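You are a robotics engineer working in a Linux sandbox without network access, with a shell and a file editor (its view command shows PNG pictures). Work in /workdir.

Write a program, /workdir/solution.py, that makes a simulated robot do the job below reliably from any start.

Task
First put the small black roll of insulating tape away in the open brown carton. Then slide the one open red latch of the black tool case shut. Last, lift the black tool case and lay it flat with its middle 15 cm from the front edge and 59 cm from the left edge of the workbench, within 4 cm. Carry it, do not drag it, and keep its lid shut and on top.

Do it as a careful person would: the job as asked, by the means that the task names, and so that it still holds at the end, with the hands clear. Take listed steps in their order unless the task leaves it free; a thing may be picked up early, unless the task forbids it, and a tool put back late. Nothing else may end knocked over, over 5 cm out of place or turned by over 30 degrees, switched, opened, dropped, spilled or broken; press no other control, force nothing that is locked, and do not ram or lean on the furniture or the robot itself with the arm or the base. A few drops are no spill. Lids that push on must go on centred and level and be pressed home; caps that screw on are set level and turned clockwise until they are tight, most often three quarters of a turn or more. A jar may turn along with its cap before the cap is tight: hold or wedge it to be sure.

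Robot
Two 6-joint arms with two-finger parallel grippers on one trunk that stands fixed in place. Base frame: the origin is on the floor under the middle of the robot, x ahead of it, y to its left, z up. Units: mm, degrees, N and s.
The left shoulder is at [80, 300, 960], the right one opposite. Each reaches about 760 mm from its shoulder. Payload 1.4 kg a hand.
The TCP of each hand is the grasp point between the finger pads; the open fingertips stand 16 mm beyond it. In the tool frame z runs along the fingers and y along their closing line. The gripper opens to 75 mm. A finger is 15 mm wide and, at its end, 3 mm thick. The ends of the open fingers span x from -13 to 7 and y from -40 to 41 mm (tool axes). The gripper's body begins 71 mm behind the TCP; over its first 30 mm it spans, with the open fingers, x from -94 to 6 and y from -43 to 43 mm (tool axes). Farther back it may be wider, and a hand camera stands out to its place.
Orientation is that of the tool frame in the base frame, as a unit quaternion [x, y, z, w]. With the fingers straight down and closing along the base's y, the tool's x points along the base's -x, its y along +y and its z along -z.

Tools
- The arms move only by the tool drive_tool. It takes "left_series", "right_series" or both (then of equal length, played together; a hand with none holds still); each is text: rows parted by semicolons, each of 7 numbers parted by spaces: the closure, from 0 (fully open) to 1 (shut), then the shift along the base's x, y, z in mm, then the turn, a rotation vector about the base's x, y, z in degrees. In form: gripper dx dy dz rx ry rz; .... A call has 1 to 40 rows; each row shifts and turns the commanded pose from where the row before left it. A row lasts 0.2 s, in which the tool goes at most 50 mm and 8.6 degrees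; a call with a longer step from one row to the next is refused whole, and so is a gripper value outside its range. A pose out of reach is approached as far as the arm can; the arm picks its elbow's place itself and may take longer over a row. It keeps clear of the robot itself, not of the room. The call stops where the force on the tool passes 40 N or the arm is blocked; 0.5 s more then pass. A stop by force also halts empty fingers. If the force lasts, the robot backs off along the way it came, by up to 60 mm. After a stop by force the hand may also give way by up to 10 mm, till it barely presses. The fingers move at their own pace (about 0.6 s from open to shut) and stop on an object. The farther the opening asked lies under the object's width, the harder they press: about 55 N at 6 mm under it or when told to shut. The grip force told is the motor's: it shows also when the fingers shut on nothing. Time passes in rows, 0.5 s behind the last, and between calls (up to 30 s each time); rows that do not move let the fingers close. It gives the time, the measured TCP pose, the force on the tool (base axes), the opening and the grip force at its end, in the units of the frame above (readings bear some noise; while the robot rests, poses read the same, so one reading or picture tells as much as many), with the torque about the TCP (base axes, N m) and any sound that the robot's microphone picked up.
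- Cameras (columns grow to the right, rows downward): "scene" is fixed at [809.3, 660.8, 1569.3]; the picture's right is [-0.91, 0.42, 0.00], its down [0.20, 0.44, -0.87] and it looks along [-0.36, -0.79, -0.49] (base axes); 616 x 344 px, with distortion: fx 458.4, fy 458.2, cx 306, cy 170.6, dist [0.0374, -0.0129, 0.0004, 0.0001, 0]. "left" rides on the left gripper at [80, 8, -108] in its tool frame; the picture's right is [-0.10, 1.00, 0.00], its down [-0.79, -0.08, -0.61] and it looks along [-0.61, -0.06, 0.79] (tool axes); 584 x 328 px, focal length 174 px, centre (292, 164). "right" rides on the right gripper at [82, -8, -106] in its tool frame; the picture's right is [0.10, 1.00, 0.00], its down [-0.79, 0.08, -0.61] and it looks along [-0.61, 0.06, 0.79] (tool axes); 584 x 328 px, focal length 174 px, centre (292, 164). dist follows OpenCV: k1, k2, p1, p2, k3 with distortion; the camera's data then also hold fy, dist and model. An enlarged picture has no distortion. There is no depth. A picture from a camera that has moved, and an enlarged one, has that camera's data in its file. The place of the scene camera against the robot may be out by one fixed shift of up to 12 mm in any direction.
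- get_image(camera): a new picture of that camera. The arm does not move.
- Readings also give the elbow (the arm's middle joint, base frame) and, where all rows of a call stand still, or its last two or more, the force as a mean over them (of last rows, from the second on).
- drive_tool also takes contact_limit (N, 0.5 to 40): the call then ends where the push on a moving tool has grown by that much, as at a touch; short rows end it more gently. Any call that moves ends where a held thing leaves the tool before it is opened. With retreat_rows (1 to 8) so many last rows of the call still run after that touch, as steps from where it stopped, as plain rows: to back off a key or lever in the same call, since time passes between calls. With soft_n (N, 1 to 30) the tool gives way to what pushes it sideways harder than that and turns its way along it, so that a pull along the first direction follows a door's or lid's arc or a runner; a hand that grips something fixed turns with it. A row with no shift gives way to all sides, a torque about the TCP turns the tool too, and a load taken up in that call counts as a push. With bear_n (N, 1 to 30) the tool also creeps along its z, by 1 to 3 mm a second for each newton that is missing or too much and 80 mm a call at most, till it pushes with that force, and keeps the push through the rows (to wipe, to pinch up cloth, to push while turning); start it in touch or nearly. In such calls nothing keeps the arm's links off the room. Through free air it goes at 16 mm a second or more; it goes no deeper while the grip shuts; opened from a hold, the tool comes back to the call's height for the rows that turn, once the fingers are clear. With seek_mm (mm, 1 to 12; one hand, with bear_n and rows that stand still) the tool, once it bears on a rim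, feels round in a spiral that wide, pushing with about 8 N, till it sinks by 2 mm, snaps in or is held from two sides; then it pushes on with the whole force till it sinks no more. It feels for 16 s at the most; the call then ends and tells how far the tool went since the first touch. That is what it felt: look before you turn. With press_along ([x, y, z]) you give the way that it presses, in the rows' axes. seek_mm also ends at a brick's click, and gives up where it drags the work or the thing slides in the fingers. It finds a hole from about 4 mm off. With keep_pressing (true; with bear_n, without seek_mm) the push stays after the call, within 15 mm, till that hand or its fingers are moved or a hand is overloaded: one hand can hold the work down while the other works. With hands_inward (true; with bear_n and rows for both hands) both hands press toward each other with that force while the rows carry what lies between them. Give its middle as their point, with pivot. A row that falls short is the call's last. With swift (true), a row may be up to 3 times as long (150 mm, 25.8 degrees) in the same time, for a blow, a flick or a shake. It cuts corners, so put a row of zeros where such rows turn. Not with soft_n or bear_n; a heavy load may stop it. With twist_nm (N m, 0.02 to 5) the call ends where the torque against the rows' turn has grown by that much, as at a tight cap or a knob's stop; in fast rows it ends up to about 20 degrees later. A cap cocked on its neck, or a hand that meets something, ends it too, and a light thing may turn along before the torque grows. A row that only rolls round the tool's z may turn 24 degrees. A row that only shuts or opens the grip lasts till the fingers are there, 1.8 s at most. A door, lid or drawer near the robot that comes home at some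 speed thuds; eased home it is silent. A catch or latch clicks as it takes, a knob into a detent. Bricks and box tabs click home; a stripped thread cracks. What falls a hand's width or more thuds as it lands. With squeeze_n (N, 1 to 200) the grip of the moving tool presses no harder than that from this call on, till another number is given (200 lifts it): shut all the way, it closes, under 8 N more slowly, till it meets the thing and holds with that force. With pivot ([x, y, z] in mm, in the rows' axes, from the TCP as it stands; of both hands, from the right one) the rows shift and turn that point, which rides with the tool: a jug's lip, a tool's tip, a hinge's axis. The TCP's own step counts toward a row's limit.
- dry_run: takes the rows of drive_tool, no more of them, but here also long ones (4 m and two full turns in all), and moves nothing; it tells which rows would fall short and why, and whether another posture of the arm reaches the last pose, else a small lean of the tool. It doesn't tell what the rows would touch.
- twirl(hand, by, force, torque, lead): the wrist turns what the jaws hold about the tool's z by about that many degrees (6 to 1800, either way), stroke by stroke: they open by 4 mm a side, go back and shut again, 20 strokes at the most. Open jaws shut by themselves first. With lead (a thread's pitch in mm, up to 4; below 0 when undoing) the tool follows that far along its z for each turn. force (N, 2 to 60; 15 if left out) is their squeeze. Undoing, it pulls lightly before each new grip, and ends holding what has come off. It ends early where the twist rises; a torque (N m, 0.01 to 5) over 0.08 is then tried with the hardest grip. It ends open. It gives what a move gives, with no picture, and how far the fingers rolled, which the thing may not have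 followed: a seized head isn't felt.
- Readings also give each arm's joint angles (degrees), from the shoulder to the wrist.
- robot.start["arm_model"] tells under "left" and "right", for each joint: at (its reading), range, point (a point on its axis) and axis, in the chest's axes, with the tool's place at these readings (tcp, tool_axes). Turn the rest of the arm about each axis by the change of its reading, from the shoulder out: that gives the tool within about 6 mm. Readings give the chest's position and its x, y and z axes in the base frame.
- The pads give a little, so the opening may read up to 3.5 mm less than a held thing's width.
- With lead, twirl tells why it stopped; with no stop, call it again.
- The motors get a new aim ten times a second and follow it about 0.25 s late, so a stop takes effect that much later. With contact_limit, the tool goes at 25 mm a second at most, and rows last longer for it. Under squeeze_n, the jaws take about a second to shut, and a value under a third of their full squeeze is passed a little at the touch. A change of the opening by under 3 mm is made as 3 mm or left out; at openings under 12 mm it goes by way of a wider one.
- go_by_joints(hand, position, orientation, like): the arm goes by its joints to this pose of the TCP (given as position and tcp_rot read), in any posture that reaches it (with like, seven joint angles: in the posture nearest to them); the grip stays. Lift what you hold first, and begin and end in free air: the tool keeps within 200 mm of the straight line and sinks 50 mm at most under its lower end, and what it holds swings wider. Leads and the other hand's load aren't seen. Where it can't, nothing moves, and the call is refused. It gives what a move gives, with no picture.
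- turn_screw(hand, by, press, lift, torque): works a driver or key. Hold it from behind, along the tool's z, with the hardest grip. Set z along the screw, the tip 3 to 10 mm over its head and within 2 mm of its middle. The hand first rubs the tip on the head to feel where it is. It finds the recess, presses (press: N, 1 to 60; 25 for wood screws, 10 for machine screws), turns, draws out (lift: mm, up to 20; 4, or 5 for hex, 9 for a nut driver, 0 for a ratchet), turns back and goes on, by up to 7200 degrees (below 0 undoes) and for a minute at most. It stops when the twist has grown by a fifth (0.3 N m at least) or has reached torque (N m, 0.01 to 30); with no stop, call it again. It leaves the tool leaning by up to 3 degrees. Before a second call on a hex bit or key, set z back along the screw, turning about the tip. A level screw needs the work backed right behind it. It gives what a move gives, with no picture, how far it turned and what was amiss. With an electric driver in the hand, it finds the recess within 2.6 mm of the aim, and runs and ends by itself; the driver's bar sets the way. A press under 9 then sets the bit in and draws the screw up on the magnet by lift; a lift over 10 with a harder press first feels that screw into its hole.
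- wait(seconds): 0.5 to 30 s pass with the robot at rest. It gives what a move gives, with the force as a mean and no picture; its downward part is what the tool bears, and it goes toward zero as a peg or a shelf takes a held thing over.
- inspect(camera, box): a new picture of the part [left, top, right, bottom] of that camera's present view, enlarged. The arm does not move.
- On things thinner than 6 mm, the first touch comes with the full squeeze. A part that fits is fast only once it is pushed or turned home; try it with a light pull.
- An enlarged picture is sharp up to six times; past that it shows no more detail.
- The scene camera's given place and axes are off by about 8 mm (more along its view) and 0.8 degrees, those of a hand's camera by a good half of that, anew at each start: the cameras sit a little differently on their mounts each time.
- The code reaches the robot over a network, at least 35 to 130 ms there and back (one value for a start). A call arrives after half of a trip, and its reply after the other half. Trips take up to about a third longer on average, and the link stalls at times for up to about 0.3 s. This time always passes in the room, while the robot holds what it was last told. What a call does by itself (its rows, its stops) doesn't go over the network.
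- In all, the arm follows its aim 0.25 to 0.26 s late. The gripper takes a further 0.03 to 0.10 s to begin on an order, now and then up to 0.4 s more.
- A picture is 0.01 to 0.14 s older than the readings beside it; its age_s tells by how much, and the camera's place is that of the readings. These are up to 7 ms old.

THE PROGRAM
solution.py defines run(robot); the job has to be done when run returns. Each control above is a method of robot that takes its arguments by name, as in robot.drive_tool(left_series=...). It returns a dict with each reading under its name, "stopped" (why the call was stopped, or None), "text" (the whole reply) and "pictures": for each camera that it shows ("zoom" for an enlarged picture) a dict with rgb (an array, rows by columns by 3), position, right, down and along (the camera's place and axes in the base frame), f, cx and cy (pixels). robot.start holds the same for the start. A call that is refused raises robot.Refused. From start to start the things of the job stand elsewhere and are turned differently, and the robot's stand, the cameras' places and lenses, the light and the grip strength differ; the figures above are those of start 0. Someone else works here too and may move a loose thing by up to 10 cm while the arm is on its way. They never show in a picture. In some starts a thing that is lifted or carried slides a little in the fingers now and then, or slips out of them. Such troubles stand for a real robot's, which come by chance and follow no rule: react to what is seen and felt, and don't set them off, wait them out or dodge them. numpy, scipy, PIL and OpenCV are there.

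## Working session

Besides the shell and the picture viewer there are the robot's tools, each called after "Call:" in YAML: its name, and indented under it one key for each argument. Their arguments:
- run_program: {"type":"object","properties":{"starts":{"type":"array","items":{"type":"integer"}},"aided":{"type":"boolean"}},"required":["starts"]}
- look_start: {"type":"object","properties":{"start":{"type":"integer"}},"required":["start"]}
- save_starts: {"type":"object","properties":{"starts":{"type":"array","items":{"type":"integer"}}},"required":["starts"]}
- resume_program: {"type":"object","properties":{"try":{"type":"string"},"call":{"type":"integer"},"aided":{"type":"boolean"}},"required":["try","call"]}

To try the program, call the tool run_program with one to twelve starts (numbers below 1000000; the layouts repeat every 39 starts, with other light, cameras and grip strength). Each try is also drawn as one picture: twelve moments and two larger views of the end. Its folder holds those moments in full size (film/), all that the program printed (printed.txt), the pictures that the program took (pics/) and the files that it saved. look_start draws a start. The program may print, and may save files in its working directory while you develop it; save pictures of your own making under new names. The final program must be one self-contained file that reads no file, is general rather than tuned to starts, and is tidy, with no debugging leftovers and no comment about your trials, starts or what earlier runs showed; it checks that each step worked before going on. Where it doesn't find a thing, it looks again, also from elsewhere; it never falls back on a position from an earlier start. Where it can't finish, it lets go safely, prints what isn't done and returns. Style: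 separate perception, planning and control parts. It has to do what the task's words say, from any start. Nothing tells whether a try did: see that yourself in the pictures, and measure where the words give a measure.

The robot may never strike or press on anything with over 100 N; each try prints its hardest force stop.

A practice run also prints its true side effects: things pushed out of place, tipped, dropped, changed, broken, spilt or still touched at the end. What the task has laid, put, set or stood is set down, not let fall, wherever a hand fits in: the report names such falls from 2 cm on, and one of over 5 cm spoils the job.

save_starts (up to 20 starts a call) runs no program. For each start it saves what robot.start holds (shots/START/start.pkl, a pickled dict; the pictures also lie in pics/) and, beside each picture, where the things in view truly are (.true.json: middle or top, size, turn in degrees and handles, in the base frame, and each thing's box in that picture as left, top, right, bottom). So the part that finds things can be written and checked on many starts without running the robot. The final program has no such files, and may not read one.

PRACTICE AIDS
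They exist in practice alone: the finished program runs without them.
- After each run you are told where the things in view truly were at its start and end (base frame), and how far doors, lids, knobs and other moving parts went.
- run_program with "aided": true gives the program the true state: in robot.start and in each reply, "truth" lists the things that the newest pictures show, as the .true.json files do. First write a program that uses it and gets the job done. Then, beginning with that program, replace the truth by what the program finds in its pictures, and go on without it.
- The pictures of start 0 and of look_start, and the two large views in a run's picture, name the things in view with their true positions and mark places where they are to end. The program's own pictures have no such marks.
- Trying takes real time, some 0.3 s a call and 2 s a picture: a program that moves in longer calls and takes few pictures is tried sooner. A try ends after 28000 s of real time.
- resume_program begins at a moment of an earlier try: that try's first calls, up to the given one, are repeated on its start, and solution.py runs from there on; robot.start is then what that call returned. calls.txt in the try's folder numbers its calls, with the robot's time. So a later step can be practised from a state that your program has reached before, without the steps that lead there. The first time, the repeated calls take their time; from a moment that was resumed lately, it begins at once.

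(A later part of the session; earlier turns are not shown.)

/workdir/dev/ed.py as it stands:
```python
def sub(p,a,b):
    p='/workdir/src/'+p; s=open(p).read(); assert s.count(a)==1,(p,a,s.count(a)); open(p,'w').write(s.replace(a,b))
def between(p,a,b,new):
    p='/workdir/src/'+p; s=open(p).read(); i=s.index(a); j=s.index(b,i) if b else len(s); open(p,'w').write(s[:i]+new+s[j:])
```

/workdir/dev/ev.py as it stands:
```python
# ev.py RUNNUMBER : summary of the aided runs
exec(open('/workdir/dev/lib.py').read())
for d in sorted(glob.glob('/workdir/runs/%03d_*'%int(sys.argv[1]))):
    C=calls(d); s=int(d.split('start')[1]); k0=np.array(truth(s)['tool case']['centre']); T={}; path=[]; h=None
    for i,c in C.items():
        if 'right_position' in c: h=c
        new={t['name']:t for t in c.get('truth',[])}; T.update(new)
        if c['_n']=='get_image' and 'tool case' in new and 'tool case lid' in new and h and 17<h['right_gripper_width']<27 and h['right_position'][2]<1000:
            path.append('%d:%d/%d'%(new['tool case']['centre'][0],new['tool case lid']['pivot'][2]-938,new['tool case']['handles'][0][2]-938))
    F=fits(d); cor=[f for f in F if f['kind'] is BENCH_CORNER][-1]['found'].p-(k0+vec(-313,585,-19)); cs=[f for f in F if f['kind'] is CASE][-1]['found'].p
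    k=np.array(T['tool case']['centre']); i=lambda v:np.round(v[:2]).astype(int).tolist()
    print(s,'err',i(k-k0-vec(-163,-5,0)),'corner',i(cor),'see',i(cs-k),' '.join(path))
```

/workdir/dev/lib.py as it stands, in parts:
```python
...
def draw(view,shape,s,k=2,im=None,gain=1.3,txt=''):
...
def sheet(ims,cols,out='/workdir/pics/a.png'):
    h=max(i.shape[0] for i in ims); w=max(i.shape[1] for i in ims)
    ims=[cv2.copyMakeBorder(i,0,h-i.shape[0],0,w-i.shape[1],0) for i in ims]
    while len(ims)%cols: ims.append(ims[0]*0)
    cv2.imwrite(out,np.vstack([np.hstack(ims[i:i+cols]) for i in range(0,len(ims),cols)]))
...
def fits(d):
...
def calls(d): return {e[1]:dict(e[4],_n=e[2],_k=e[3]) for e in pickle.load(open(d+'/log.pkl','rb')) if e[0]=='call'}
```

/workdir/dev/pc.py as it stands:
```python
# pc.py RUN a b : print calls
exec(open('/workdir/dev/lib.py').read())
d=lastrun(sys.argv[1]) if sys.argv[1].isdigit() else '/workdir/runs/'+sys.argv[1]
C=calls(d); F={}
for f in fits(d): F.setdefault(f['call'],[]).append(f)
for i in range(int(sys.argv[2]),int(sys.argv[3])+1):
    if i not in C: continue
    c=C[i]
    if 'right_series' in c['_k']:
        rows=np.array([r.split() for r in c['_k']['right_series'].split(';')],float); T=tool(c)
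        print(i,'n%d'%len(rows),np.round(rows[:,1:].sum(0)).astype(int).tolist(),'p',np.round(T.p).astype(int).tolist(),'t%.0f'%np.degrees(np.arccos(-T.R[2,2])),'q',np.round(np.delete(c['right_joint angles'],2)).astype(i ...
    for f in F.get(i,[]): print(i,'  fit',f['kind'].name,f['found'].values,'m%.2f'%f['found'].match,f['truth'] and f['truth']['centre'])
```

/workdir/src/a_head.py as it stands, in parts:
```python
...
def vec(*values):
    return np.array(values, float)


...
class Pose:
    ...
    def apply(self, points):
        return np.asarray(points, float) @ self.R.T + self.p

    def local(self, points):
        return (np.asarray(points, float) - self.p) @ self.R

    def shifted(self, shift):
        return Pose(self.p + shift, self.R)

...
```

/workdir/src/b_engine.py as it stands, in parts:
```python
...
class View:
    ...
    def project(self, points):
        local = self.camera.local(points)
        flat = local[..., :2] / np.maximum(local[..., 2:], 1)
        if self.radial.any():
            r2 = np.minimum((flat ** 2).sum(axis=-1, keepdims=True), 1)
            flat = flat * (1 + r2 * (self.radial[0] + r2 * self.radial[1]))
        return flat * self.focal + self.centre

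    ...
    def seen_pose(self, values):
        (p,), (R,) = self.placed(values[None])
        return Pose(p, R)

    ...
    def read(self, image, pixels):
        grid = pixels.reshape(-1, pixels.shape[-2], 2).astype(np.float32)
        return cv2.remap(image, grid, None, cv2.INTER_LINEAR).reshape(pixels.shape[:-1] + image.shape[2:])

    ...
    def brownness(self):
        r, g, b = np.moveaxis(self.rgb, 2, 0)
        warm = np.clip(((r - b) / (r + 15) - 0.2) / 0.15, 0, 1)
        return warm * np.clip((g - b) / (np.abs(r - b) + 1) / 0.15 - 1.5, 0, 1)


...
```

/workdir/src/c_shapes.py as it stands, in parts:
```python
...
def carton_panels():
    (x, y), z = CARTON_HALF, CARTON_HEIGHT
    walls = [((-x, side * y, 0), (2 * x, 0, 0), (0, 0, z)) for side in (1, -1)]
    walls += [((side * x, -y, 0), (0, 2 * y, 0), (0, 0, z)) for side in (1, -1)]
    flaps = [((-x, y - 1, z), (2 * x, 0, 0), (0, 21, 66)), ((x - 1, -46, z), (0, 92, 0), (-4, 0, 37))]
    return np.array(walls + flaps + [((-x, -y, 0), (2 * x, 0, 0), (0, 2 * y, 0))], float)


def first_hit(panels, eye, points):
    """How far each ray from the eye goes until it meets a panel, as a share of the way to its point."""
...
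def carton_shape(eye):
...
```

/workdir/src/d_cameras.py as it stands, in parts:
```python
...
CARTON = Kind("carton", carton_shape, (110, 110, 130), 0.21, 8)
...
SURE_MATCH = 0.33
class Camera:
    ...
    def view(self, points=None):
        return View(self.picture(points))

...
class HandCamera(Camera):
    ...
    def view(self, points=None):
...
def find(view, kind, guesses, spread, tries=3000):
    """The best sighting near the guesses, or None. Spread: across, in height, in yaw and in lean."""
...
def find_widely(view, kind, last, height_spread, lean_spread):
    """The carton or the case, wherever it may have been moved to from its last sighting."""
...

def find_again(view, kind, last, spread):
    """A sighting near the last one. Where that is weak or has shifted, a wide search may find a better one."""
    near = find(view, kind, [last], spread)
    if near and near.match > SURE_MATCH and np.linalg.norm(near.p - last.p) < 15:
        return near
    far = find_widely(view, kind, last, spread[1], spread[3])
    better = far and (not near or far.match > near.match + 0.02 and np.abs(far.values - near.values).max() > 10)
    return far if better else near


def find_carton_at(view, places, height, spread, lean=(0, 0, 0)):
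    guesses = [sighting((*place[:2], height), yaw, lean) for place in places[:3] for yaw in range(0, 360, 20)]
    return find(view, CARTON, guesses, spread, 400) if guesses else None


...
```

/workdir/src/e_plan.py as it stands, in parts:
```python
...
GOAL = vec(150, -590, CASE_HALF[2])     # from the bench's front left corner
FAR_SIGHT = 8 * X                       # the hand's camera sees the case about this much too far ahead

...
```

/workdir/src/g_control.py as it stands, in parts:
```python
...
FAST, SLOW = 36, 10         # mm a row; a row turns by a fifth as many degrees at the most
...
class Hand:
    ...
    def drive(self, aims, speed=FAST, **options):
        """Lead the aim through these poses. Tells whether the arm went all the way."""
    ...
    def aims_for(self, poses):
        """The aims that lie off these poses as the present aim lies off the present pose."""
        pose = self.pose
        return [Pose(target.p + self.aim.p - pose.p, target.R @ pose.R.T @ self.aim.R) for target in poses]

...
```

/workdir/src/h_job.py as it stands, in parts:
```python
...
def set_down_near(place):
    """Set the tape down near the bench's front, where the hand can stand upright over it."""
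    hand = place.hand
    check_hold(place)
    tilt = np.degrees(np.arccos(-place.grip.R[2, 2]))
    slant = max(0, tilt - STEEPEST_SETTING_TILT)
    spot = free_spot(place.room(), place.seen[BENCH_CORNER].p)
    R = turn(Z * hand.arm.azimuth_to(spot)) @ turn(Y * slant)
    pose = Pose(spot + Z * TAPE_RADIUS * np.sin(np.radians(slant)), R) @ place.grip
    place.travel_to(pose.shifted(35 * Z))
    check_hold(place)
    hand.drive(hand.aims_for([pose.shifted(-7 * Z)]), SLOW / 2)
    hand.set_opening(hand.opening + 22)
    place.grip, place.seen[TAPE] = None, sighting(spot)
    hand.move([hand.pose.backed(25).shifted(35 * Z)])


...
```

Call:
run_program:
  starts: [58,78,79,89,90,91,92,93,94,95]
  aided: true

```text
start 58: the program ran to its end; ended at 316 s after 125 calls; force stops 0; side effects: none; picture: runs/045_start58/film.png
truly, at the start (base frame, mm): insulating tape roll middle [670.0, -370.0, 984.0], turned -90.0 degrees; small carton middle [471.0, -106.0, 934.0], turned -95.0 degrees; left case latch middle [561.0, -208.0, 938.0], slid to 26.0 (shut 0.0, open 26.0); tool case middle [663.0, -335.0, 919.0], turned -90.0 degrees; workbench top top [680.0, -610.0, 900.0], turned -90.0 degrees; brass spacer middle [449.0, -125.0, 914.0], turned -55.0 degrees; side carton flap middle [467.0, -153.0, 986.0], turned to 0.0 degrees (shut -130.0, open 80.0); right case latch middle [548.0, -439.0, 938.0], slid to 0.0 (shut 0.0, open 26.0); cable scrap middle [622.0, 521.0, 904.0], turned -50.0 degrees; back carton flap middle [535.0, -111.0, 1001.0], turned to -0.0 degrees (shut -100.0, open 104.0); tool case lid middle [665.0, -335.0, 962.0], turned to -0.0 degrees (shut 0.0, open 175.0); cable scrap middle [683.0, 540.0, 904.0], turned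 -90.0 degrees; flux pen middle [641.0, -551.0, 910.0], turned 138.0 degrees; flux pen cap middle [636.0, -583.0, 910.0], turned 99.0 degrees; wired control panel middle [696.0, -33.0, 922.0], turned -90.0 degrees
truly, at the end (base frame, mm): insulating tape roll middle [453.0, -103.0, 932.0], turned -159.0 degrees; small carton middle [471.0, -106.0, 934.0], turned -95.0 degrees; left case latch middle [369.0, -239.0, 938.0], slid to 0.0 (shut 0.0, open 26.0); tool case middle [494.0, -331.0, 919.0], turned -84.0 degrees; workbench top top [680.0, -610.0, 900.0], turned -90.0 degrees; right case latch middle [391.0, -447.0, 938.0], slid to 0.0 (shut 0.0, open 26.0); tool case lid middle [496.0, -331.0, 962.0], turned to -0.0 degrees (shut 0.0, open 175.0); side carton flap middle [467.0, -153.0, 986.0], turned to 0.0 degrees (shut -130.0, open 80.0); cable scrap middle [622.0, 521.0, 904.0], turned -50.0 degrees; back carton flap middle [535.0, -111.0, 1001.0], turned to -0.0 degrees (shut -100.0, open 104.0); cable scrap middle [683.0, 540.0, 904.0], turned -90.0 degrees; flux pen middle [641.0, -551.0, 910.0], turned 138.0 degrees; flux pen cap middle [636.0, -583.0, 910.0], turned 99.0 degrees
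truly, parts that move: left case latch slides from 0 (shut) to 26 (open) mm: 26 at the start, -0 to 26 on the way, 0 at the end; side carton flap turns from -130 (shut) to 80 (open) degrees: 0 at the start, 0 to 0 on the way, 0 at the end; right case latch slides from 0 (shut) to 26 (open) mm: 0 at the start, 0 to 0 on the way, 0 at the end; back carton flap turns from -100 (shut) to 104 (open) degrees: -0 at the start, -0 to -0 on the way, -0 at the end; tool case lid turns from 0 (shut) to 175 (open) degrees: -0 at the start, -0 to -0 on the way, -0 at the end; lamp upper arm turns from -30 (shut) to 50 (open) degrees: -0 at the start, -0 to -0 on the way, -0 at the end; drill trigger slides from 0 (shut) to 8 (open) mm: -0 at the start, -0 to -0 on the way, -0 at the end; magnifier lamp head turns from -40 (shut) to 40 (open) degrees: -0 at the start, -0 to -0 on the way, -0 at the end
 #86 heard click
Done.

start 78: the program ran to its end; ended at 351 s after 152 calls; force stops 0; side effects: none; picture: runs/045_start78/film.png
truly, at the start (base frame, mm): insulating tape roll middle [670.0, -420.0, 984.0], turned -90.0 degrees; small carton middle [441.0, 16.0, 934.0], turned -178.0 degrees; left case latch middle [561.0, -258.0, 938.0], slid to 26.0 (shut 0.0, open 26.0); tool case middle [663.0, -385.0, 919.0], turned -90.0 degrees; workbench top top [680.0, -660.0, 900.0], turned -90.0 degrees; brass spacer middle [419.0, 35.0, 914.0], turned -138.0 degrees; brass spacer middle [465.0, 37.0, 914.0], turned -178.0 degrees; cable scrap middle [622.0, 471.0, 904.0], turned -50.0 degrees; brass spacer middle [443.0, 16.0, 914.0], turned -158.0 degrees; side carton flap middle [394.0, 15.0, 986.0], turned to 0.0 degrees (shut -130.0, open 80.0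); back carton flap middle [443.0, -48.0, 1001.0], turned to -0.0 degrees (shut -100.0, open 104.0); right case latch middle [548.0, -489.0, 938.0], slid to 0.0 (shut 0.0, open 26.0); cable scrap middle [683.0, 490.0, 904.0], turned -90.0 degrees; tool case lid middle [665.0, -385.0, 962.0], turned to -0.0 degrees (shut 0.0, open 175.0); flux pen middle [641.0, -601.0, 910.0], turned 138.0 degrees; wired control panel middle [696.0, -83.0, 922.0], turned -90.0 degrees
truly, at the end (base frame, mm): insulating tape roll middle [444.0, 40.0, 932.0], turned -79.0 degrees; small carton middle [441.0, 16.0, 934.0], turned -178.0 degrees; left case latch middle [364.0, -278.0, 938.0], slid to 0.0 (shut 0.0, open 26.0); tool case middle [483.0, -378.0, 919.0], turned -88.0 degrees; workbench top top [680.0, -660.0, 900.0], turned -90.0 degrees; tool case lid middle [485.0, -378.0, 962.0], turned to -0.0 degrees (shut 0.0, open 175.0); brass spacer middle [419.0, 35.0, 914.0], turned -138.0 degrees; cable scrap middle [622.0, 471.0, 904.0], turned -50.0 degrees; side carton flap middle [394.0, 15.0, 986.0], turned to 0.0 degrees (shut -130.0, open 80.0); cable scrap middle [683.0, 490.0, 904.0], turned -90.0 degrees; back carton flap middle [443.0, -48.0, 1001.0], turned to -0.0 degrees (shut -100.0, open 104.0); flux pen middle [641.0, -601.0, 910.0], turned 138.0 degrees; lamp upper arm middle [830.0, -391.0, 1316.0], turned to -0.0 degrees (shut -30.0, open 50.0); flux pen cap middle [636.0, -633.0, 910.0], turned 99.0 degrees; cordless drill middle [800.0, -597.0, 1040.0], turned -123.0 degrees; magnifier lamp head middle [706.0, -632.0, 1403.0], turned to -0.0 degrees (shut -40.0, open 40.0)
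truly, parts that move: left case latch slides from 0 (shut) to 26 (open) mm: 26 at the start, -0 to 26 on the way, 0 at the end; side carton flap turns from -130 (shut) to 80 (open) degrees: 0 at the start, 0 to 0 on the way, 0 at the end; back carton flap turns from -100 (shut) to 104 (open) degrees: -0 at the start, -0 to -0 on the way, -0 at the end; right case latch slides from 0 (shut) to 26 (open) mm: 0 at the start, 0 to 0 on the way, 0 at the end; tool case lid turns from 0 (shut) to 175 (open) degrees: -0 at the start, -0 to 0.2 on the way, -0 at the end; lamp lower arm turns from -3 (shut) to 45 (open) degrees: -0 at the start, -0 to -0 on the way, -0 at the end; lamp swivel turns from -100 (shut) to 5 (open) degrees: -0 at the start, -0 to -0 on the way, -0 at the end; lamp upper arm turns from -30 (shut) to 50 (open) degrees: -0 at the start, -0 to -0 on the way, -0 at the end
 #89 heard click
Setback: the case sags in the fingers.
Done.

start 79: the program ran to its end; ended at 367 s after 138 calls; force stops 0; side effects: none; picture: runs/045_start79/film.png
truly, at the start (base frame, mm): insulating tape roll middle [620.0, -370.0, 984.0], turned -90.0 degrees; small carton middle [483.0, -3.0, 934.0], turned -91.0 degrees; left case latch middle [511.0, -208.0, 938.0], slid to 26.0 (shut 0.0, open 26.0); tool case middle [613.0, -335.0, 919.0], turned -90.0 degrees; workbench top top [630.0, -610.0, 900.0], turned -90.0 degrees; right case latch middle [498.0, -439.0, 938.0], slid to 0.0 (shut 0.0, open 26.0); brass spacer middle [483.0, -1.0, 914.0], turned -71.0 degrees; cable scrap middle [572.0, 521.0, 904.0], turned -50.0 degrees; brass spacer middle [463.0, -24.0, 914.0], turned -51.0 degrees; flux pen middle [591.0, -551.0, 910.0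], turned 138.0 degrees; back carton flap middle [547.0, -4.0, 1001.0], turned to -0.0 degrees (shut -100.0, open 104.0); flux pen cap middle [586.0, -583.0, 910.0], turned 99.0 degrees; side carton flap middle [482.0, -50.0, 986.0], turned to 0.0 degrees (shut -130.0, open 80.0); tool case lid middle [615.0, -335.0, 962.0], turned to -0.0 degrees (shut 0.0, open 175.0); cable scrap middle [633.0, 540.0, 904.0], turned -90.0 degrees; ball bearing middle [630.0, -636.0, 905.0], turned -90.0 degrees
truly, at the end (base frame, mm): insulating tape roll middle [469.0, -6.0, 932.0], turned -86.0 degrees; small carton middle [483.0, -3.0, 934.0], turned -91.0 degrees; left case latch middle [325.0, -231.0, 938.0], slid to 0.0 (shut 0.0, open 26.0); tool case middle [438.0, -338.0, 919.0], turned -91.0 degrees; workbench top top [630.0, -610.0, 900.0], turned -90.0 degrees; tool case lid middle [439.0, -338.0, 962.0], turned to -0.0 degrees (shut 0.0, open 175.0); side carton flap middle [482.0, -50.0, 986.0], turned to 0.0 degrees (shut -130.0, open 80.0); flux pen middle [591.0, -551.0, 910.0], turned 138.0 degrees; cable scrap middle [572.0, 521.0, 904.0], turned -50.0 degrees; brass spacer middle [463.0, -24.0, 914.0], turned -51.0 degrees; lamp upper arm middle [780.0, -341.0, 1316.0], turned to -0.0 degrees (shut -30.0, open 50.0); back carton flap middle [547.0, -4.0, 1001.0], turned to -0.0 degrees (shut -100.0, open 104.0); flux pen cap middle [586.0, -583.0, 910.0], turned 99.0 degrees; cordless drill middle [750.0, -547.0, 1040.0], turned -123.0 degrees; magnifier lamp head middle [656.0, -582.0, 1403.0], turned to -0.0 degrees (shut -40.0, open 40.0); drill trigger middle [758.0, -560.0, 1055.0], slid to -0.0 (shut 0.0, open 8.0)
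truly, parts that move: left case latch slides from 0 (shut) to 26 (open) mm: 26 at the start, -0 to 26 on the way, 0 at the end; right case latch slides from 0 (shut) to 26 (open) mm: 0 at the start, 0 to 0 on the way, 0 at the end; back carton flap turns from -100 (shut) to 104 (open) degrees: -0 at the start, -0 to -0 on the way, -0 at the end; side carton flap turns from -130 (shut) to 80 (open) degrees: 0 at the start, 0 to 0 on the way, 0 at the end; tool case lid turns from 0 (shut) to 175 (open) degrees: -0 at the start, -0 to -0 on the way, -0 at the end; lamp upper arm turns from -30 (shut) to 50 (open) degrees: -0 at the start, -0 to -0 on the way, -0 at the end; lamp lower arm turns from -3 (shut) to 45 (open) degrees: -0 at the start, -0 to -0 on the way, -0 at the end; lamp swivel turns from -100 (shut) to 5 (open) degrees: -0 at the start, -0 to -0 on the way, -0 at the end
 #87 heard click
Setback: the tool case is not where it was.
Done.

start 89: the program ran to its end; ended at 313 s after 132 calls; force stops 0; side effects: none; picture: runs/045_start89/film.png
truly, at the start (base frame, mm): insulating tape roll middle [720.0, -370.0, 984.0], turned -90.0 degrees; small carton middle [499.0, 78.0, 934.0], turned 108.0 degrees; left case latch middle [611.0, -208.0, 938.0], slid to 26.0 (shut 0.0, open 26.0); tool case middle [713.0, -335.0, 919.0], turned -90.0 degrees; workbench top top [730.0, -610.0, 900.0], turned -90.0 degrees; side carton flap middle [485.0, 123.0, 986.0], turned to 0.0 degrees (shut -130.0, open 80.0); brass spacer middle [512.0, 104.0, 914.0], turned 148.0 degrees; brass spacer middle [500.0, 76.0, 914.0], turned 128.0 degrees; back carton flap middle [438.0, 58.0, 1001.0], turned to -0.0 degrees (shut -100.0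, open 104.0); brass spacer middle [526.0, 60.0, 914.0], turned 108.0 degrees; right case latch middle [598.0, -439.0, 938.0], slid to 0.0 (shut 0.0, open 26.0); cable scrap middle [672.0, 521.0, 904.0], turned -50.0 degrees; cable scrap middle [733.0, 540.0, 904.0], turned -90.0 degrees; tool case lid middle [715.0, -335.0, 962.0], turned to -0.0 degrees (shut 0.0, open 175.0)
truly, at the end (base frame, mm): insulating tape roll middle [516.0, 82.0, 932.0], turned 8.0 degrees; small carton middle [499.0, 78.0, 934.0], turned 108.0 degrees; left case latch middle [418.0, -226.0, 938.0], slid to 0.0 (shut 0.0, open 26.0); tool case middle [537.0, -326.0, 919.0], turned -88.0 degrees; workbench top top [730.0, -610.0, 900.0], turned -90.0 degrees; side carton flap middle [485.0, 123.0, 986.0], turned to 0.0 degrees (shut -130.0, open 80.0); brass spacer middle [512.0, 104.0, 914.0], turned 148.0 degrees; right case latch middle [427.0, -435.0, 938.0], slid to 0.0 (shut 0.0, open 26.0); tool case lid middle [539.0, -326.0, 962.0], turned to -0.0 degrees (shut 0.0, open 175.0); brass spacer middle [500.0, 76.0, 914.0], turned 128.0 degrees; back carton flap middle [438.0, 58.0, 1001.0], turned to -0.0 degrees (shut -100.0, open 104.0); cable scrap middle [672.0, 521.0, 904.0], turned -50.0 degrees; cable scrap middle [733.0, 540.0, 904.0], turned -90.0 degrees; flux pen middle [691.0, -551.0, 910.0], turned 138.0 degrees
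truly, parts that move: left case latch slides from 0 (shut) to 26 (open) mm: 26 at the start, -0 to 26 on the way, 0 at the end; side carton flap turns from -130 (shut) to 80 (open) degrees: 0 at the start, 0 to 0 on the way, 0 at the end; back carton flap turns from -100 (shut) to 104 (open) degrees: -0 at the start, -0 to -0 on the way, -0 at the end; right case latch slides from 0 (shut) to 26 (open) mm: 0 at the start, 0 to 0 on the way, 0 at the end; tool case lid turns from 0 (shut) to 175 (open) degrees: -0 at the start, -0 to -0 on the way, -0 at the end; lamp upper arm turns from -30 (shut) to 50 (open) degrees: -0 at the start, -0 to -0 on the way, -0 at the end; lamp lower arm turns from -3 (shut) to 45 (open) degrees: -0 at the start, -0 to -0 on the way, -0 at the end; lamp swivel turns from -100 (shut) to 5 (open) degrees: -0 at the start, -0 to -0 on the way, -0 at the end
 #90 heard click
Done.

start 90: the program ran to its end; ended at 307 s after 123 calls; force stops 1, the hardest at 40 N; side effects: none; picture: runs/045_start90/film.png
truly, at the start (base frame, mm): insulating tape roll middle [670.0, -470.0, 984.0], turned -90.0 degrees; small carton middle [447.0, -114.0, 934.0], turned 64.0 degrees; left case latch middle [561.0, -308.0, 938.0], slid to 26.0 (shut 0.0, open 26.0); tool case middle [663.0, -435.0, 919.0], turned -90.0 degrees; workbench top top [680.0, -710.0, 900.0], turned -90.0 degrees; brass spacer middle [454.0, -145.0, 914.0], turned 64.0 degrees; back carton flap middle [389.0, -86.0, 1001.0], turned to -0.0 degrees (shut -100.0, open 104.0); side carton flap middle [467.0, -72.0, 986.0], turned to 0.0 degrees (shut -130.0, open 80.0); right case latch middle [548.0, -539.0, 938.0], slid to 0.0 (shut 0.0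, open 26.0); tool case lid middle [665.0, -435.0, 962.0], turned to -0.0 degrees (shut 0.0, open 175.0); wired control panel middle [696.0, -133.0, 922.0], turned -90.0 degrees
truly, at the end (base frame, mm): insulating tape roll middle [459.0, -123.0, 932.0], turned -7.0 degrees; small carton middle [447.0, -114.0, 934.0], turned 64.0 degrees; left case latch middle [363.0, -316.0, 938.0], slid to 0.0 (shut 0.0, open 26.0); tool case middle [485.0, -412.0, 919.0], turned -86.0 degrees; workbench top top [680.0, -710.0, 900.0], turned -90.0 degrees; tool case lid middle [487.0, -412.0, 962.0], turned to -0.0 degrees (shut 0.0, open 175.0); right case latch middle [378.0, -525.0, 938.0], slid to 0.0 (shut 0.0, open 26.0); cable scrap middle [622.0, 421.0, 904.0], turned -50.0 degrees; back carton flap middle [389.0, -86.0, 1001.0], turned to -0.0 degrees (shut -100.0, open 104.0); brass spacer middle [454.0, -145.0, 914.0], turned 64.0 degrees; side carton flap middle [467.0, -72.0, 986.0], turned to 0.0 degrees (shut -130.0, open 80.0); flux pen middle [641.0, -651.0, 910.0], turned 138.0 degrees
truly, parts that move: left case latch slides from 0 (shut) to 26 (open) mm: 26 at the start, -0 to 26 on the way, 0 at the end; back carton flap turns from -100 (shut) to 104 (open) degrees: -0 at the start, -0 to -0 on the way, -0 at the end; side carton flap turns from -130 (shut) to 80 (open) degrees: 0 at the start, 0 to 0 on the way, 0 at the end; right case latch slides from 0 (shut) to 26 (open) mm: 0 at the start, 0 to 0 on the way, 0 at the end; tool case lid turns from 0 (shut) to 175 (open) degrees: -0 at the start, -0 to -0 on the way, -0 at the end; lamp upper arm turns from -30 (shut) to 50 (open) degrees: -0 at the start, -0 to -0 on the way, -0 at the end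; lamp lower arm turns from -3 (shut) to 45 (open) degrees: -0 at the start, -0 to -0 on the way, -0 at the end; lamp swivel turns from -100 (shut) to 5 (open) degrees: -0 at the start, -0 to -0 on the way, -0 at the end
 #36 stopped in row 1 (right hand): the force on the tool passed its limit  [2.1, -2.3, 2.0]
 #84 heard click
Done.

start 91: the program ran to its end; ended at 374 s after 160 calls; force stops 0; side effects: none; picture: runs/045_start91/film.png
truly, at the start (base frame, mm): insulating tape roll middle [720.0, -370.0, 984.0], turned -90.0 degrees; small carton middle [460.0, 50.0, 934.0], turned -60.0 degrees; left case latch middle [611.0, -208.0, 938.0], slid to 26.0 (shut 0.0, open 26.0); tool case middle [713.0, -335.0, 919.0], turned -90.0 degrees; workbench top top [730.0, -610.0, 900.0], turned -90.0 degrees; brass spacer middle [459.0, 52.0, 914.0], turned -40.0 degrees; back carton flap middle [516.0, 82.0, 1001.0], turned to -0.0 degrees (shut -100.0, open 104.0); side carton flap middle [483.0, 9.0, 986.0], turned to 0.0 degrees (shut -130.0, open 80.0); right case latch middle [598.0, -439.0, 938.0], slid to 0.0 (shut 0.0, open 26.0); cable scrap middle [672.0, 521.0, 904.0], turned -50.0 degrees; cable scrap middle [733.0, 540.0, 904.0], turned -90.0 degrees; tool case lid middle [715.0, -335.0, 962.0], turned to -0.0 degrees (shut 0.0, open 175.0)
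truly, at the end (base frame, mm): insulating tape roll middle [443.0, 47.0, 932.0], turned -76.0 degrees; small carton middle [460.0, 50.0, 934.0], turned -60.0 degrees; left case latch middle [426.0, -229.0, 938.0], slid to 0.0 (shut 0.0, open 26.0); tool case middle [547.0, -326.0, 919.0], turned -87.0 degrees; workbench top top [730.0, -610.0, 900.0], turned -90.0 degrees; right case latch middle [439.0, -437.0, 938.0], slid to 0.0 (shut 0.0, open 26.0); tool case lid middle [549.0, -326.0, 962.0], turned to -0.0 degrees (shut 0.0, open 175.0); back carton flap middle [516.0, 82.0, 1001.0], turned to -0.0 degrees (shut -100.0, open 104.0); side carton flap middle [483.0, 9.0, 986.0], turned to 0.0 degrees (shut -130.0, open 80.0); cable scrap middle [672.0, 521.0, 904.0], turned -50.0 degrees; cable scrap middle [733.0, 540.0, 904.0], turned -90.0 degrees; flux pen middle [691.0, -551.0, 910.0], turned 138.0 degrees; flux pen cap middle [686.0, -583.0, 910.0], turned 99.0 degrees
truly, parts that move: left case latch slides from 0 (shut) to 26 (open) mm: 26 at the start, -0 to 26 on the way, 0 at the end; back carton flap turns from -100 (shut) to 104 (open) degrees: -0 at the start, -0 to -0 on the way, -0 at the end; side carton flap turns from -130 (shut) to 80 (open) degrees: 0 at the start, 0 to 0 on the way, 0 at the end; right case latch slides from 0 (shut) to 26 (open) mm: 0 at the start, 0 to 0 on the way, 0 at the end; tool case lid turns from 0 (shut) to 175 (open) degrees: -0 at the start, -0 to -0 on the way, -0 at the end; lamp upper arm turns from -30 (shut) to 50 (open) degrees: -0 at the start, -0 to -0 on the way, -0 at the end; drill trigger slides from 0 (shut) to 8 (open) mm: -0 at the start, -0 to -0 on the way, -0 at the end; lamp lower arm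 turns from -3 (shut) to 45 (open) degrees: -0 at the start, -0 to -0 on the way, -0 at the end
Setback: the tape is not where it was.
 #46 out of reach [3.6, 0.2, 1.8]
 #118 heard click
Done.

start 92: the program ran to its end; ended at 336 s after 138 calls; force stops 0; side effects: none; picture: runs/045_start92/film.png
truly, at the start (base frame, mm): insulating tape roll middle [670.0, -420.0, 984.0], turned -90.0 degrees; small carton middle [519.0, -78.0, 934.0], turned -67.0 degrees; left case latch middle [561.0, -258.0, 938.0], slid to 26.0 (shut 0.0, open 26.0); tool case middle [663.0, -385.0, 919.0], turned -90.0 degrees; workbench top top [680.0, -660.0, 900.0], turned -90.0 degrees; brass spacer middle [509.0, -105.0, 914.0], turned -27.0 degrees; cable scrap middle [622.0, 471.0, 904.0], turned -50.0 degrees; side carton flap middle [537.0, -121.0, 986.0], turned to 0.0 degrees (shut -130.0, open 80.0); brass spacer middle [518.0, -76.0, 914.0], turned -47.0 degrees; right case latch middle [548.0, -489.0, 938.0], slid to 0.0 (shut 0.0, open 26.0); cable scrap middle [683.0, 490.0, 904.0], turned -90.0 degrees; tool case lid middle [665.0, -385.0, 962.0], turned to -0.0 degrees (shut 0.0, open 175.0); back carton flap middle [579.0, -53.0, 1001.0], turned to -0.0 degrees (shut -100.0, open 104.0); wired control panel middle [696.0, -83.0, 922.0], turned -90.0 degrees; flux pen middle [641.0, -601.0, 910.0], turned 138.0 degrees
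truly, at the end (base frame, mm): insulating tape roll middle [501.0, -83.0, 932.0], turned -139.0 degrees; small carton middle [519.0, -78.0, 934.0], turned -67.0 degrees; left case latch middle [374.0, -281.0, 938.0], slid to 0.0 (shut 0.0, open 26.0); tool case middle [491.0, -382.0, 919.0], turned -88.0 degrees; workbench top top [680.0, -660.0, 900.0], turned -90.0 degrees; tool case lid middle [493.0, -382.0, 962.0], turned to -0.0 degrees (shut 0.0, open 175.0); right case latch middle [380.0, -489.0, 938.0], slid to 0.0 (shut 0.0, open 26.0); cable scrap middle [622.0, 471.0, 904.0], turned -50.0 degrees; cable scrap middle [683.0, 490.0, 904.0], turned -90.0 degrees; side carton flap middle [537.0, -121.0, 986.0], turned to 0.0 degrees (shut -130.0, open 80.0); brass spacer middle [518.0, -76.0, 914.0], turned -47.0 degrees; back carton flap middle [579.0, -53.0, 1001.0], turned to -0.0 degrees (shut -100.0, open 104.0); flux pen middle [641.0, -601.0, 910.0], turned 138.0 degrees
truly, parts that move: left case latch slides from 0 (shut) to 26 (open) mm: 26 at the start, -0 to 26 on the way, 0 at the end; side carton flap turns from -130 (shut) to 80 (open) degrees: 0 at the start, 0 to 0 on the way, 0 at the end; right case latch slides from 0 (shut) to 26 (open) mm: 0 at the start, 0 to 0 on the way, 0 at the end; tool case lid turns from 0 (shut) to 175 (open) degrees: -0 at the start, -0 to -0 on the way, -0 at the end; back carton flap turns from -100 (shut) to 104 (open) degrees: -0 at the start, -0 to -0 on the way, -0 at the end; lamp lower arm turns from -3 (shut) to 45 (open) degrees: -0 at the start, -0 to -0 on the way, -0 at the end; lamp swivel turns from -100 (shut) to 5 (open) degrees: -0 at the start, -0 to -0 on the way, -0 at the end; drill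 trigger slides from 0 (shut) to 8 (open) mm: -0 at the start, -0 to -0 on the way, -0 at the end
 #100 heard click
Done.

start 93: the program ran to its end; ended at 338 s after 145 calls; force stops 0; side effects: none; picture: runs/045_start93/film.png
truly, at the start (base frame, mm): insulating tape roll middle [670.0, -370.0, 984.0], turned -90.0 degrees; small carton middle [435.0, 53.0, 934.0], turned 94.0 degrees; left case latch middle [561.0, -208.0, 938.0], slid to 26.0 (shut 0.0, open 26.0); tool case middle [663.0, -335.0, 919.0], turned -90.0 degrees; workbench top top [680.0, -610.0, 900.0], turned -90.0 degrees; side carton flap middle [432.0, 100.0, 986.0], turned to 0.0 degrees (shut -130.0, open 80.0); brass spacer middle [435.0, 51.0, 914.0], turned 114.0 degrees; back carton flap middle [371.0, 49.0, 1001.0], turned to -0.0 degrees (shut -100.0, open 104.0); brass spacer middle [457.0, 29.0, 914.0], turned 94.0 degrees; right case latch middle [548.0, -439.0, 938.0], slid to 0.0 (shut 0.0, open 26.0); cable scrap middle [622.0, 521.0, 904.0], turned -50.0 degrees; cable scrap middle [683.0, 540.0, 904.0], turned -90.0 degrees; tool case lid middle [665.0, -335.0, 962.0], turned to -0.0 degrees (shut 0.0, open 175.0); flux pen middle [641.0, -551.0, 910.0], turned 138.0 degrees; flux pen cap middle [636.0, -583.0, 910.0], turned 99.0 degrees; wired control panel middle [696.0, -33.0, 922.0], turned -90.0 degrees
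truly, at the end (base frame, mm): insulating tape roll middle [455.0, 51.0, 932.0], turned 13.0 degrees; small carton middle [435.0, 53.0, 934.0], turned 94.0 degrees; left case latch middle [389.0, -248.0, 938.0], slid to 0.0 (shut 0.0, open 26.0); tool case middle [499.0, -358.0, 919.0], turned -93.0 degrees; workbench top top [680.0, -610.0, 900.0], turned -90.0 degrees; side carton flap middle [432.0, 100.0, 986.0], turned to 0.0 degrees (shut -130.0, open 80.0); tool case lid middle [501.0, -358.0, 962.0], turned to -0.0 degrees (shut 0.0, open 175.0); right case latch middle [380.0, -457.0, 938.0], slid to 0.0 (shut 0.0, open 26.0); back carton flap middle [371.0, 49.0, 1001.0], turned to -0.0 degrees (shut -100.0, open 104.0); cable scrap middle [622.0, 521.0, 904.0], turned -50.0 degrees; cable scrap middle [683.0, 540.0, 904.0], turned -90.0 degrees; flux pen middle [641.0, -551.0, 910.0], turned 138.0 degrees; flux pen cap middle [636.0, -583.0, 910.0], turned 99.0 degrees; wired control panel middle [696.0, -33.0, 922.0], turned -90.0 degrees
truly, parts that move: left case latch slides from 0 (shut) to 26 (open) mm: 26 at the start, -0 to 26 on the way, 0 at the end; side carton flap turns from -130 (shut) to 80 (open) degrees: 0 at the start, 0 to 0 on the way, 0 at the end; back carton flap turns from -100 (shut) to 104 (open) degrees: -0 at the start, -0 to -0 on the way, -0 at the end; right case latch slides from 0 (shut) to 26 (open) mm: 0 at the start, 0 to 0 on the way, 0 at the end; tool case lid turns from 0 (shut) to 175 (open) degrees: -0 at the start, -0 to -0 on the way, -0 at the end; lamp lower arm turns from -3 (shut) to 45 (open) degrees: -0 at the start, -0 to -0 on the way, -0 at the end; lamp swivel turns from -100 (shut) to 5 (open)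 degrees: -0 at the start, -0 to -0 on the way, -0 at the end; lamp upper arm turns from -30 (shut) to 50 (open) degrees: -0 at the start, -0 to -0 on the way, -0 at the end
 #99 heard click
Done.

start 94: the program ran to its end; ended at 296 s after 129 calls; force stops 0; side effects: none; picture: runs/045_start94/film.png
truly, at the start (base frame, mm): insulating tape roll middle [620.0, -420.0, 984.0], turned -90.0 degrees; small carton middle [439.0, -25.0, 934.0], turned 78.0 degrees; left case latch middle [511.0, -258.0, 938.0], slid to 26.0 (shut 0.0, open 26.0); tool case middle [613.0, -385.0, 919.0], turned -90.0 degrees; workbench top top [630.0, -660.0, 900.0], turned -90.0 degrees; right case latch middle [498.0, -489.0, 938.0], slid to 0.0 (shut 0.0, open 26.0); side carton flap middle [449.0, 21.0, 986.0], turned to 0.0 degrees (shut -130.0, open 80.0); back carton flap middle [376.0, -12.0, 1001.0], turned to -0.0 degrees (shut -100.0, open 104.0); tool case lid middle [615.0, -385.0, 962.0], turned to -0.0 degrees (shut 0.0, open 175.0); flux pen middle [591.0, -601.0, 910.0], turned 138.0 degrees; brass spacer middle [453.0, -54.0, 914.0], turned 78.0 degrees; flux pen cap middle [586.0, -633.0, 910.0], turned 99.0 degrees
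truly, at the end (base frame, mm): insulating tape roll middle [450.0, -32.0, 932.0], turned -12.0 degrees; small carton middle [439.0, -25.0, 934.0], turned 78.0 degrees; left case latch middle [323.0, -276.0, 938.0], slid to 0.0 (shut 0.0, open 26.0); tool case middle [438.0, -381.0, 919.0], turned -90.0 degrees; workbench top top [630.0, -660.0, 900.0], turned -90.0 degrees; tool case lid middle [439.0, -381.0, 962.0], turned to -0.0 degrees (shut 0.0, open 175.0); right case latch middle [322.0, -485.0, 938.0], slid to 0.0 (shut 0.0, open 26.0); side carton flap middle [449.0, 21.0, 986.0], turned to 0.0 degrees (shut -130.0, open 80.0); back carton flap middle [376.0, -12.0, 1001.0], turned to -0.0 degrees (shut -100.0, open 104.0); cable scrap middle [572.0, 471.0, 904.0], turned -50.0 degrees; cable scrap middle [633.0, 490.0, 904.0], turned -90.0 degrees; flux pen middle [591.0, -601.0, 910.0], turned 138.0 degrees
truly, parts that move: left case latch slides from 0 (shut) to 26 (open) mm: 26 at the start, -0 to 26 on the way, 0 at the end; right case latch slides from 0 (shut) to 26 (open) mm: 0 at the start, 0 to 0 on the way, 0 at the end; side carton flap turns from -130 (shut) to 80 (open) degrees: 0 at the start, 0 to 0 on the way, 0 at the end; back carton flap turns from -100 (shut) to 104 (open) degrees: -0 at the start, -0 to -0 on the way, -0 at the end; tool case lid turns from 0 (shut) to 175 (open) degrees: -0 at the start, -0 to -0 on the way, -0 at the end; lamp upper arm turns from -30 (shut) to 50 (open) degrees: -0 at the start, -0 to -0 on the way, -0 at the end; left battery release tab slides from 0 (shut) to 3 (open) mm: -0 at the start, -0 to -0 on the way, -0 at the end; right battery release tab slides from 0 (shut) to 3 (open) mm: -0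 at the start, -0 to -0 on the way, -0 at the end
 #87 heard click
Done.

start 95: the program ran to its end; ended at 308 s after 132 calls; force stops 0; side effects: none; picture: runs/045_start95/film.png
truly, at the start (base frame, mm): insulating tape roll middle [620.0, -470.0, 984.0], turned -90.0 degrees; small carton middle [458.0, -82.0, 934.0], turned 40.0 degrees; left case latch middle [511.0, -308.0, 938.0], slid to 26.0 (shut 0.0, open 26.0); tool case middle [613.0, -435.0, 919.0], turned -90.0 degrees; workbench top top [630.0, -710.0, 900.0], turned -90.0 degrees; right case latch middle [498.0, -539.0, 938.0], slid to 0.0 (shut 0.0, open 26.0); back carton flap middle [416.0, -33.0, 1001.0], turned to -0.0 degrees (shut -100.0, open 104.0); tool case lid middle [615.0, -435.0, 962.0], turned to -0.0 degrees (shut 0.0, open 175.0); side carton flap middle [494.0, -52.0, 986.0], turned to 0.0 degrees (shut -130.0, open 80.0); flux pen middle [591.0, -651.0, 910.0], turned 138.0 degrees; brass spacer middle [452.0, -113.0, 914.0], turned 40.0 degrees; brass spacer middle [456.0, -83.0, 914.0], turned 60.0 degrees; flux pen cap middle [586.0, -683.0, 910.0], turned 99.0 degrees
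truly, at the end (base frame, mm): insulating tape roll middle [467.0, -100.0, 932.0], turned -36.0 degrees; small carton middle [458.0, -82.0, 934.0], turned 40.0 degrees; left case latch middle [324.0, -330.0, 938.0], slid to 0.0 (shut 0.0, open 26.0); tool case middle [441.0, -431.0, 919.0], turned -89.0 degrees; workbench top top [630.0, -710.0, 900.0], turned -90.0 degrees; tool case lid middle [443.0, -431.0, 962.0], turned to -0.0 degrees (shut 0.0, open 175.0); cable scrap middle [572.0, 421.0, 904.0], turned -50.0 degrees; back carton flap middle [416.0, -33.0, 1001.0], turned to -0.0 degrees (shut -100.0, open 104.0); flux pen middle [591.0, -651.0, 910.0], turned 138.0 degrees; cable scrap middle [633.0, 440.0, 904.0], turned -90.0 degrees; flux pen cap middle [586.0, -683.0, 910.0], turned 99.0 degrees; lamp upper arm middle [780.0, -441.0, 1316.0], turned to -0.0 degrees (shut -30.0, open 50.0); cordless drill middle [750.0, -647.0, 1040.0], turned -123.0 degrees; magnifier lamp head middle [656.0, -682.0, 1403.0], turned to -0.0 degrees (shut -40.0, open 40.0); drill trigger middle [758.0, -660.0, 1055.0], slid to -0.0 (shut 0.0, open 8.0); side carton flap middle [494.0, -52.0, 986.0], turned to 0.0 degrees (shut -130.0, open 80.0)
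truly, parts that move: left case latch slides from 0 (shut) to 26 (open) mm: 26 at the start, -0 to 26 on the way, 0 at the end; right case latch slides from 0 (shut) to 26 (open) mm: 0 at the start, 0 to 0 on the way, 0 at the end; back carton flap turns from -100 (shut) to 104 (open) degrees: -0 at the start, -0 to -0 on the way, -0 at the end; tool case lid turns from 0 (shut) to 175 (open) degrees: -0 at the start, -0 to -0 on the way, -0 at the end; side carton flap turns from -130 (shut) to 80 (open) degrees: 0 at the start, 0 to 0 on the way, 0 at the end; lamp upper arm turns from -30 (shut) to 50 (open) degrees: -0 at the start, -0 to -0 on the way, -0 at the end; lamp lower arm turns from -3 (shut) to 45 (open) degrees: -0 at the start, -0 to -0 on the way, -0 at the end; lamp swivel turns from -100 (shut) to 5 (open) degrees: -0 at the start, -0 to -0 on the way, -0 at the end
 #84 heard click
Setback: the tool case is not where it was.
Done.
```

```bash
cd /workdir; python3 dev/ev.py 45; python3 dev/pc.py 90 26 44 | cut -c1-170; for s in 79 95; do python3 dev/pc.py $s 92 112 | grep fit | cut -c1-150; echo; done
```

```text
58 err [-6, 9] corner [1, -2] see [9, -4] 661:6/-2 662:35/24 626:34/25 579:44/33 540:46/35 501:48/35
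78 err [-17, 12] corner [-12, 7] see [12, 8] 662:5/-1 662:19/16 633:22/20 594:37/30 558:37/30 523:12/29 516:3/-1 517:19/17 498:43/31 491:38/31
79 err [-12, 2] corner [-8, 4] see [4, 2] 610:8/-2 610:22/16 576:41/31 525:43/33 483:44/33 449:49/34
89 err [-13, 14] corner [-6, 1] see [8, -6] 712:5/-1 715:47/27 678:35/34 643:29/35 609:30/35 576:31/34 542:31/34
90 err [-15, 28] corner [-13, 8] see [7, -10] 661:3/-1 665:30/21 629:27/23 594:38/31 559:42/33 524:42/33 491:46/34
91 err [-3, 14] corner [5, -2] see [7, -8] 710:10/-4 697:28/18 705:32/15 671:42/30 631:41/32 591:41/33 552:43/32
92 err [-9, 8] corner [-8, -1] see [6, -7] 657:3/-1 660:29/20 622:22/20 580:40/31 534:42/32 496:43/32
93 err [-1, -18] corner [8, -2] see [7, 9] 664:5/-1 663:22/19 626:21/23 624:28/27 581:39/37 584:37/32 545:35/32 504:38/34
94 err [-12, 9] corner [-7, 5] see [6, 0] 610:5/-1 609:23/18 583:31/25 546:41/34 511:41/33 478:42/33 446:45/32
95 err [-9, 9] corner [-6, 2] see [6, 5] 609:5/-2 610:25/20 575:28/23 530:43/33 486:42/33 448:47/36
26   fit tape [ 671.8 -474.1  992.2   -0.     2.7   -3.6   -0.2] m0.42 [670.0, -470.0, 984.0]
27 n4 [25, -6, -22, 1, 0, 0] p [666, -474, 1002] t55 q [-17, 46, 51, 28, 87, 2] F [-14, 4, -4] w 75.0  
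28 n1 [-1, 1, -1, 0, 0, 0] p [665, -472, 1000] t55 q [-17, 46, 51, 29, 87, 2] F [-14, 5, -5] w 75.0  
29 n4 [0, 0, 0, 0, 0, 0] p [665, -472, 1000] t54 q [-17, 46, 51, 29, 87, 3] F [-9, 3, 0] w 46.8  
30 n3 [-12, 3, 29, 0, 0, 0] p [654, -470, 1010] t53 q [-17, 45, 49, 34, 87, 3] F [10, -2, 1] w 46.8  
31 n2 [-1, 1, 19, -1, -2, 0] p [653, -469, 1028] t54 q [-17, 43, 49, 34, 87, 3] F [-2, 1, -4] w 46.8  
32 n40 [-234, 122, -62, -3, 8, 9] p [419, -349, 980] t48 q [-8, -12, 126, 18, 89, 0] F [3, -2, 1] w 46.8  
33 n2 [-16, 8, -13, 0, 1, 1] p [403, -341, 968] t47 q [-7, -15, 130, 17, 90, 0] F [0, -2, 0] w 46.8  
34 n1 [0, 1, -14, 0, 1, 0] p [404, -340, 957] t47 q [-7, -14, 132, 15, 90, 0] F [-4, -1, -1] w 46.8  
35 n9 [0, 0, -45, 0, 0, 0] p [404, -339, 924] t47 q [-6, -11, 138, 6, 90, 0] F [-6, 1, 11] w 46.8  
36 n4 [0, 0, 0, 0, 0, 0] p [406, -340, 924] t47 q [-6, -11, 138, 6, 91, 0] F [2, -2, 2] w 66.0 in row 1 (right hand): the force on the tool passed  
37 n4 [0, 0, 0, 0, 0, 0] p [406, -340, 924] t47 q [-6, -11, 138, 6, 91, 0] F [1, 1, 1] w 68.8  
38 n2 [-18, 2, 52, 0, 0, 0] p [386, -338, 970] t47 q [-6, -19, 132, 20, 91, 0] F [3, -2, -2] w 68.8  
39 n32 [12, 0, 86, 4, 32, 0] p [398, -338, 1062] t15 q [-6, 15, 68, 83, 90, 0] F [1, 1, 1] w 68.8  
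40   fit tape [ 408.7 -339.2  907.9    0.     0.1   -1.3    0. ] m0.56 [405.0, -340.0, 908.0]
41 n4 [0, 0, 0, 0, 0, 0] p [399, -338, 1062] t15 q [-6, 15, 68, 83, 90, 0] F [2, 0, 2] w 29.8  
42 n24 [-24, 18, -87, -2, -15, 0] p [376, -321, 974] t29 q [-4, -7, 114, 44, 91, 3] F [4, 0, 2] w 29.8  
43   fit tape [ 408.7 -341.2  908.6   -0.     1.2   -2.8   -0. ] m0.53 [405.0, -340.0, 908.0]
44 n4 [15, -2, -28, 1, -2, 0] p [390, -321, 949] t31 q [-4, -6, 120, 34, 90, 3] F [0, 0, 1] w 29.8  
92   fit tool case [ 620.6 -332.5  937.     2.4   -1.3   -0.7    0.4] m0.31 [614.0, -336.0, 919.0]
92   fit tool case [ 620.4 -334.4  937.2    2.3   -1.1   -0.7    0.8] m0.31 [614.0, -336.0, 919.0]
93   fit latch [ 497.  -228.2  935.9    2.4   -1.3   -0.8    0.4] m0.57 [499.0, -232.0, 938.0]
95   fit tool case [ 618.1 -336.1  933.     2.3   -1.8   -0.5   -0.1] m0.52 [614.0, -336.0, 919.0]
98   fit tool case [ 616.1 -327.1  937.1    1.5   -2.8   -0.9   -0.1] m0.33 [614.0, -336.0, 919.0]
98   fit tool case [ 617.9 -324.2  935.6    3.    -1.7   -1.    -0.4] m0.38 [614.0, -336.0, 919.0]
102   fit tool case [ 614.7 -325.1  938.     0.8   -3.4   -0.6   -0.6] m0.28 [614.0, -336.0, 919.0]
102   fit tool case [ 565.5 -326.4  938.    -0.1   -3.8   -0.5   -0.1] m0.35 [614.0, -336.0, 919.0]
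105   fit tool case [ 620.9 -331.6  937.3    1.8   -1.3   -0.8    1.2] m0.31 [614.0, -336.0, 919.0]
105   fit tool case [ 621.5 -332.2  937.3    2.5   -0.9   -0.7    1. ] m0.32 [614.0, -336.0, 919.0]
107   fit tool case [ 618.1 -336.   933.     2.    -1.9   -0.5    0.1] m0.53 [614.0, -336.0, 919.0]
110   fit tool case [ 617.8 -328.   935.     2.    -1.4   -1.1    0.8] m0.40 [614.0, -336.0, 919.0]

92   fit tool case [ 618.3 -436.6  934.2    1.9   -0.3   -0.7   -0. ] m0.49 [614.0, -436.0, 919.0]
95   fit tool case [ 619.1 -434.2  937.4    1.4    0.6   -1.3   -0.3] m0.38 [614.0, -436.0, 919.0]
98   fit tool case [ 618.4 -432.4  937.6    0.5   -0.3   -1.3   -0.9] m0.31 [614.0, -436.0, 919.0]
98   fit tool case [ 566.9 -433.4  939.7   -1.    -1.1   -0.9   -0.3] m0.33 [614.0, -436.0, 919.0]
102   fit tool case [ 615.7 -433.2  940.2    0.6    0.5   -1.1    1.5] m0.23 [614.0, -436.0, 919.0]
102   fit tool case [ 619.7 -432.2  938.3    1.2    0.8   -0.9    1.1] m0.27 [614.0, -436.0, 919.0]
106   fit tool case [ 618.7 -437.   938.4    0.4    1.    -1.     1. ] m0.41 [614.0, -436.0, 919.0]
109   fit tool case [ 618.3 -435.4  938.3    0.2    0.8   -1.     1. ] m0.36 [614.0, -436.0, 919.0]
```

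```bash
cd /workdir; python3 - <<'E'
exec(open('/workdir/dev/ed.py').read())
between('d_cameras.py','def find_again','def find_carton_at','''def find_again(view, kind, last, spread):
    """A sighting near the last one. Where that is weak or has shifted, a wide search may find a better one."""
    near = find(view, kind, [last], spread)
    if near and near.match > SURE_MATCH and np.linalg.norm(near.p - last.p) < 15:
        return near
    far, lead = find_widely(view, kind, last, spread[1], spread[3]), 0.12 if last.match else 0.02
    return far if far and (not near or far.match > near.match + lead) else near


''')
sub('e_plan.py','FAR_SIGHT = 8 * X ','FAR_SIGHT = 12 * X')
sub('h_job.py','''    hand.drive(hand.aims_for([pose.shifted(-7 * Z)]), SLOW / 2)
''','''    free_lag = hand.aim.p - hand.pose.p
    hand.drive(hand.aims_for([pose.shifted(-7 * Z)]), SLOW / 2)
    hand.drive([Pose(hand.pose.p + free_lag, hand.aim.R)], SLOW / 2)
''')
E
grep -n FAR_SIGHT src/*.py
cat > dev/t51.py <<'E'
exec(open('/workdir/dev/lib.py').read())
def area(view, carton):
    pose = view.seen_pose(carton.values)
    points = np.array(list(product(range(-40, 41, 2), range(-44, 45, 2), [35.0])))
    points = points[first_hit(carton_panels(), pose.local(view.camera.p), points) > 1]
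    dark = ((view.brownness() < 0.2) * view.clear).astype(np.float32)
    dark = cv2.erode(dark, np.ones((3, 3)))
    return 4 * view.read(dark, view.project(pose.apply(points))).sum(), 4*len(points)
I,O=[],[]; ims=[]
for d in sorted(glob.glob('/workdir/runs/04[45]_*')):
    C=calls(d)
    for f in fits(d):
        if f['kind'] is CARTON and f['spread'][0]==22:
            t=[t for i,c in C.items() if i<=f['call'] for t in c.get('truth',[]) if t['name']=='insulating tape roll']
            inside=bool(t) and np.linalg.norm(vec(*t[-1]['centre'])-f['truth']['centre'])<45
            a=area(f['view'],f['found']); (I if inside else O).append(int(a[0]))
            if inside: ims.append((a[0],draw(f['view'],lambda e:carton_shape(e)[:1],f['found'],.6,gain=1,txt='%d/%d'%a)))
print(sorted(I)); print(sorted(O))
sheet([i for _,i in sorted(ims,key=lambda x:x[0])[:8]],4)
E
python3 dev/t51.py
```

```text
src/e_plan.py:309:FAR_SIGHT = 12 * X                      # the hand's camera sees the case about this much too far ahead
src/e_plan.py:359:        goal = sighting(corner + GOAL + FAR_SIGHT - shift * Y, shift / 2)
[455, 593, 601, 626, 674, 688, 741, 743, 746, 750, 764, 765, 791, 799, 834, 842, 850, 853]
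[0, 0, 0, 0, 0, 0, 0, 0, 0, 0, 0, 0, 0, 0, 0, 0, 0, 0, 0, 9, 18]
```

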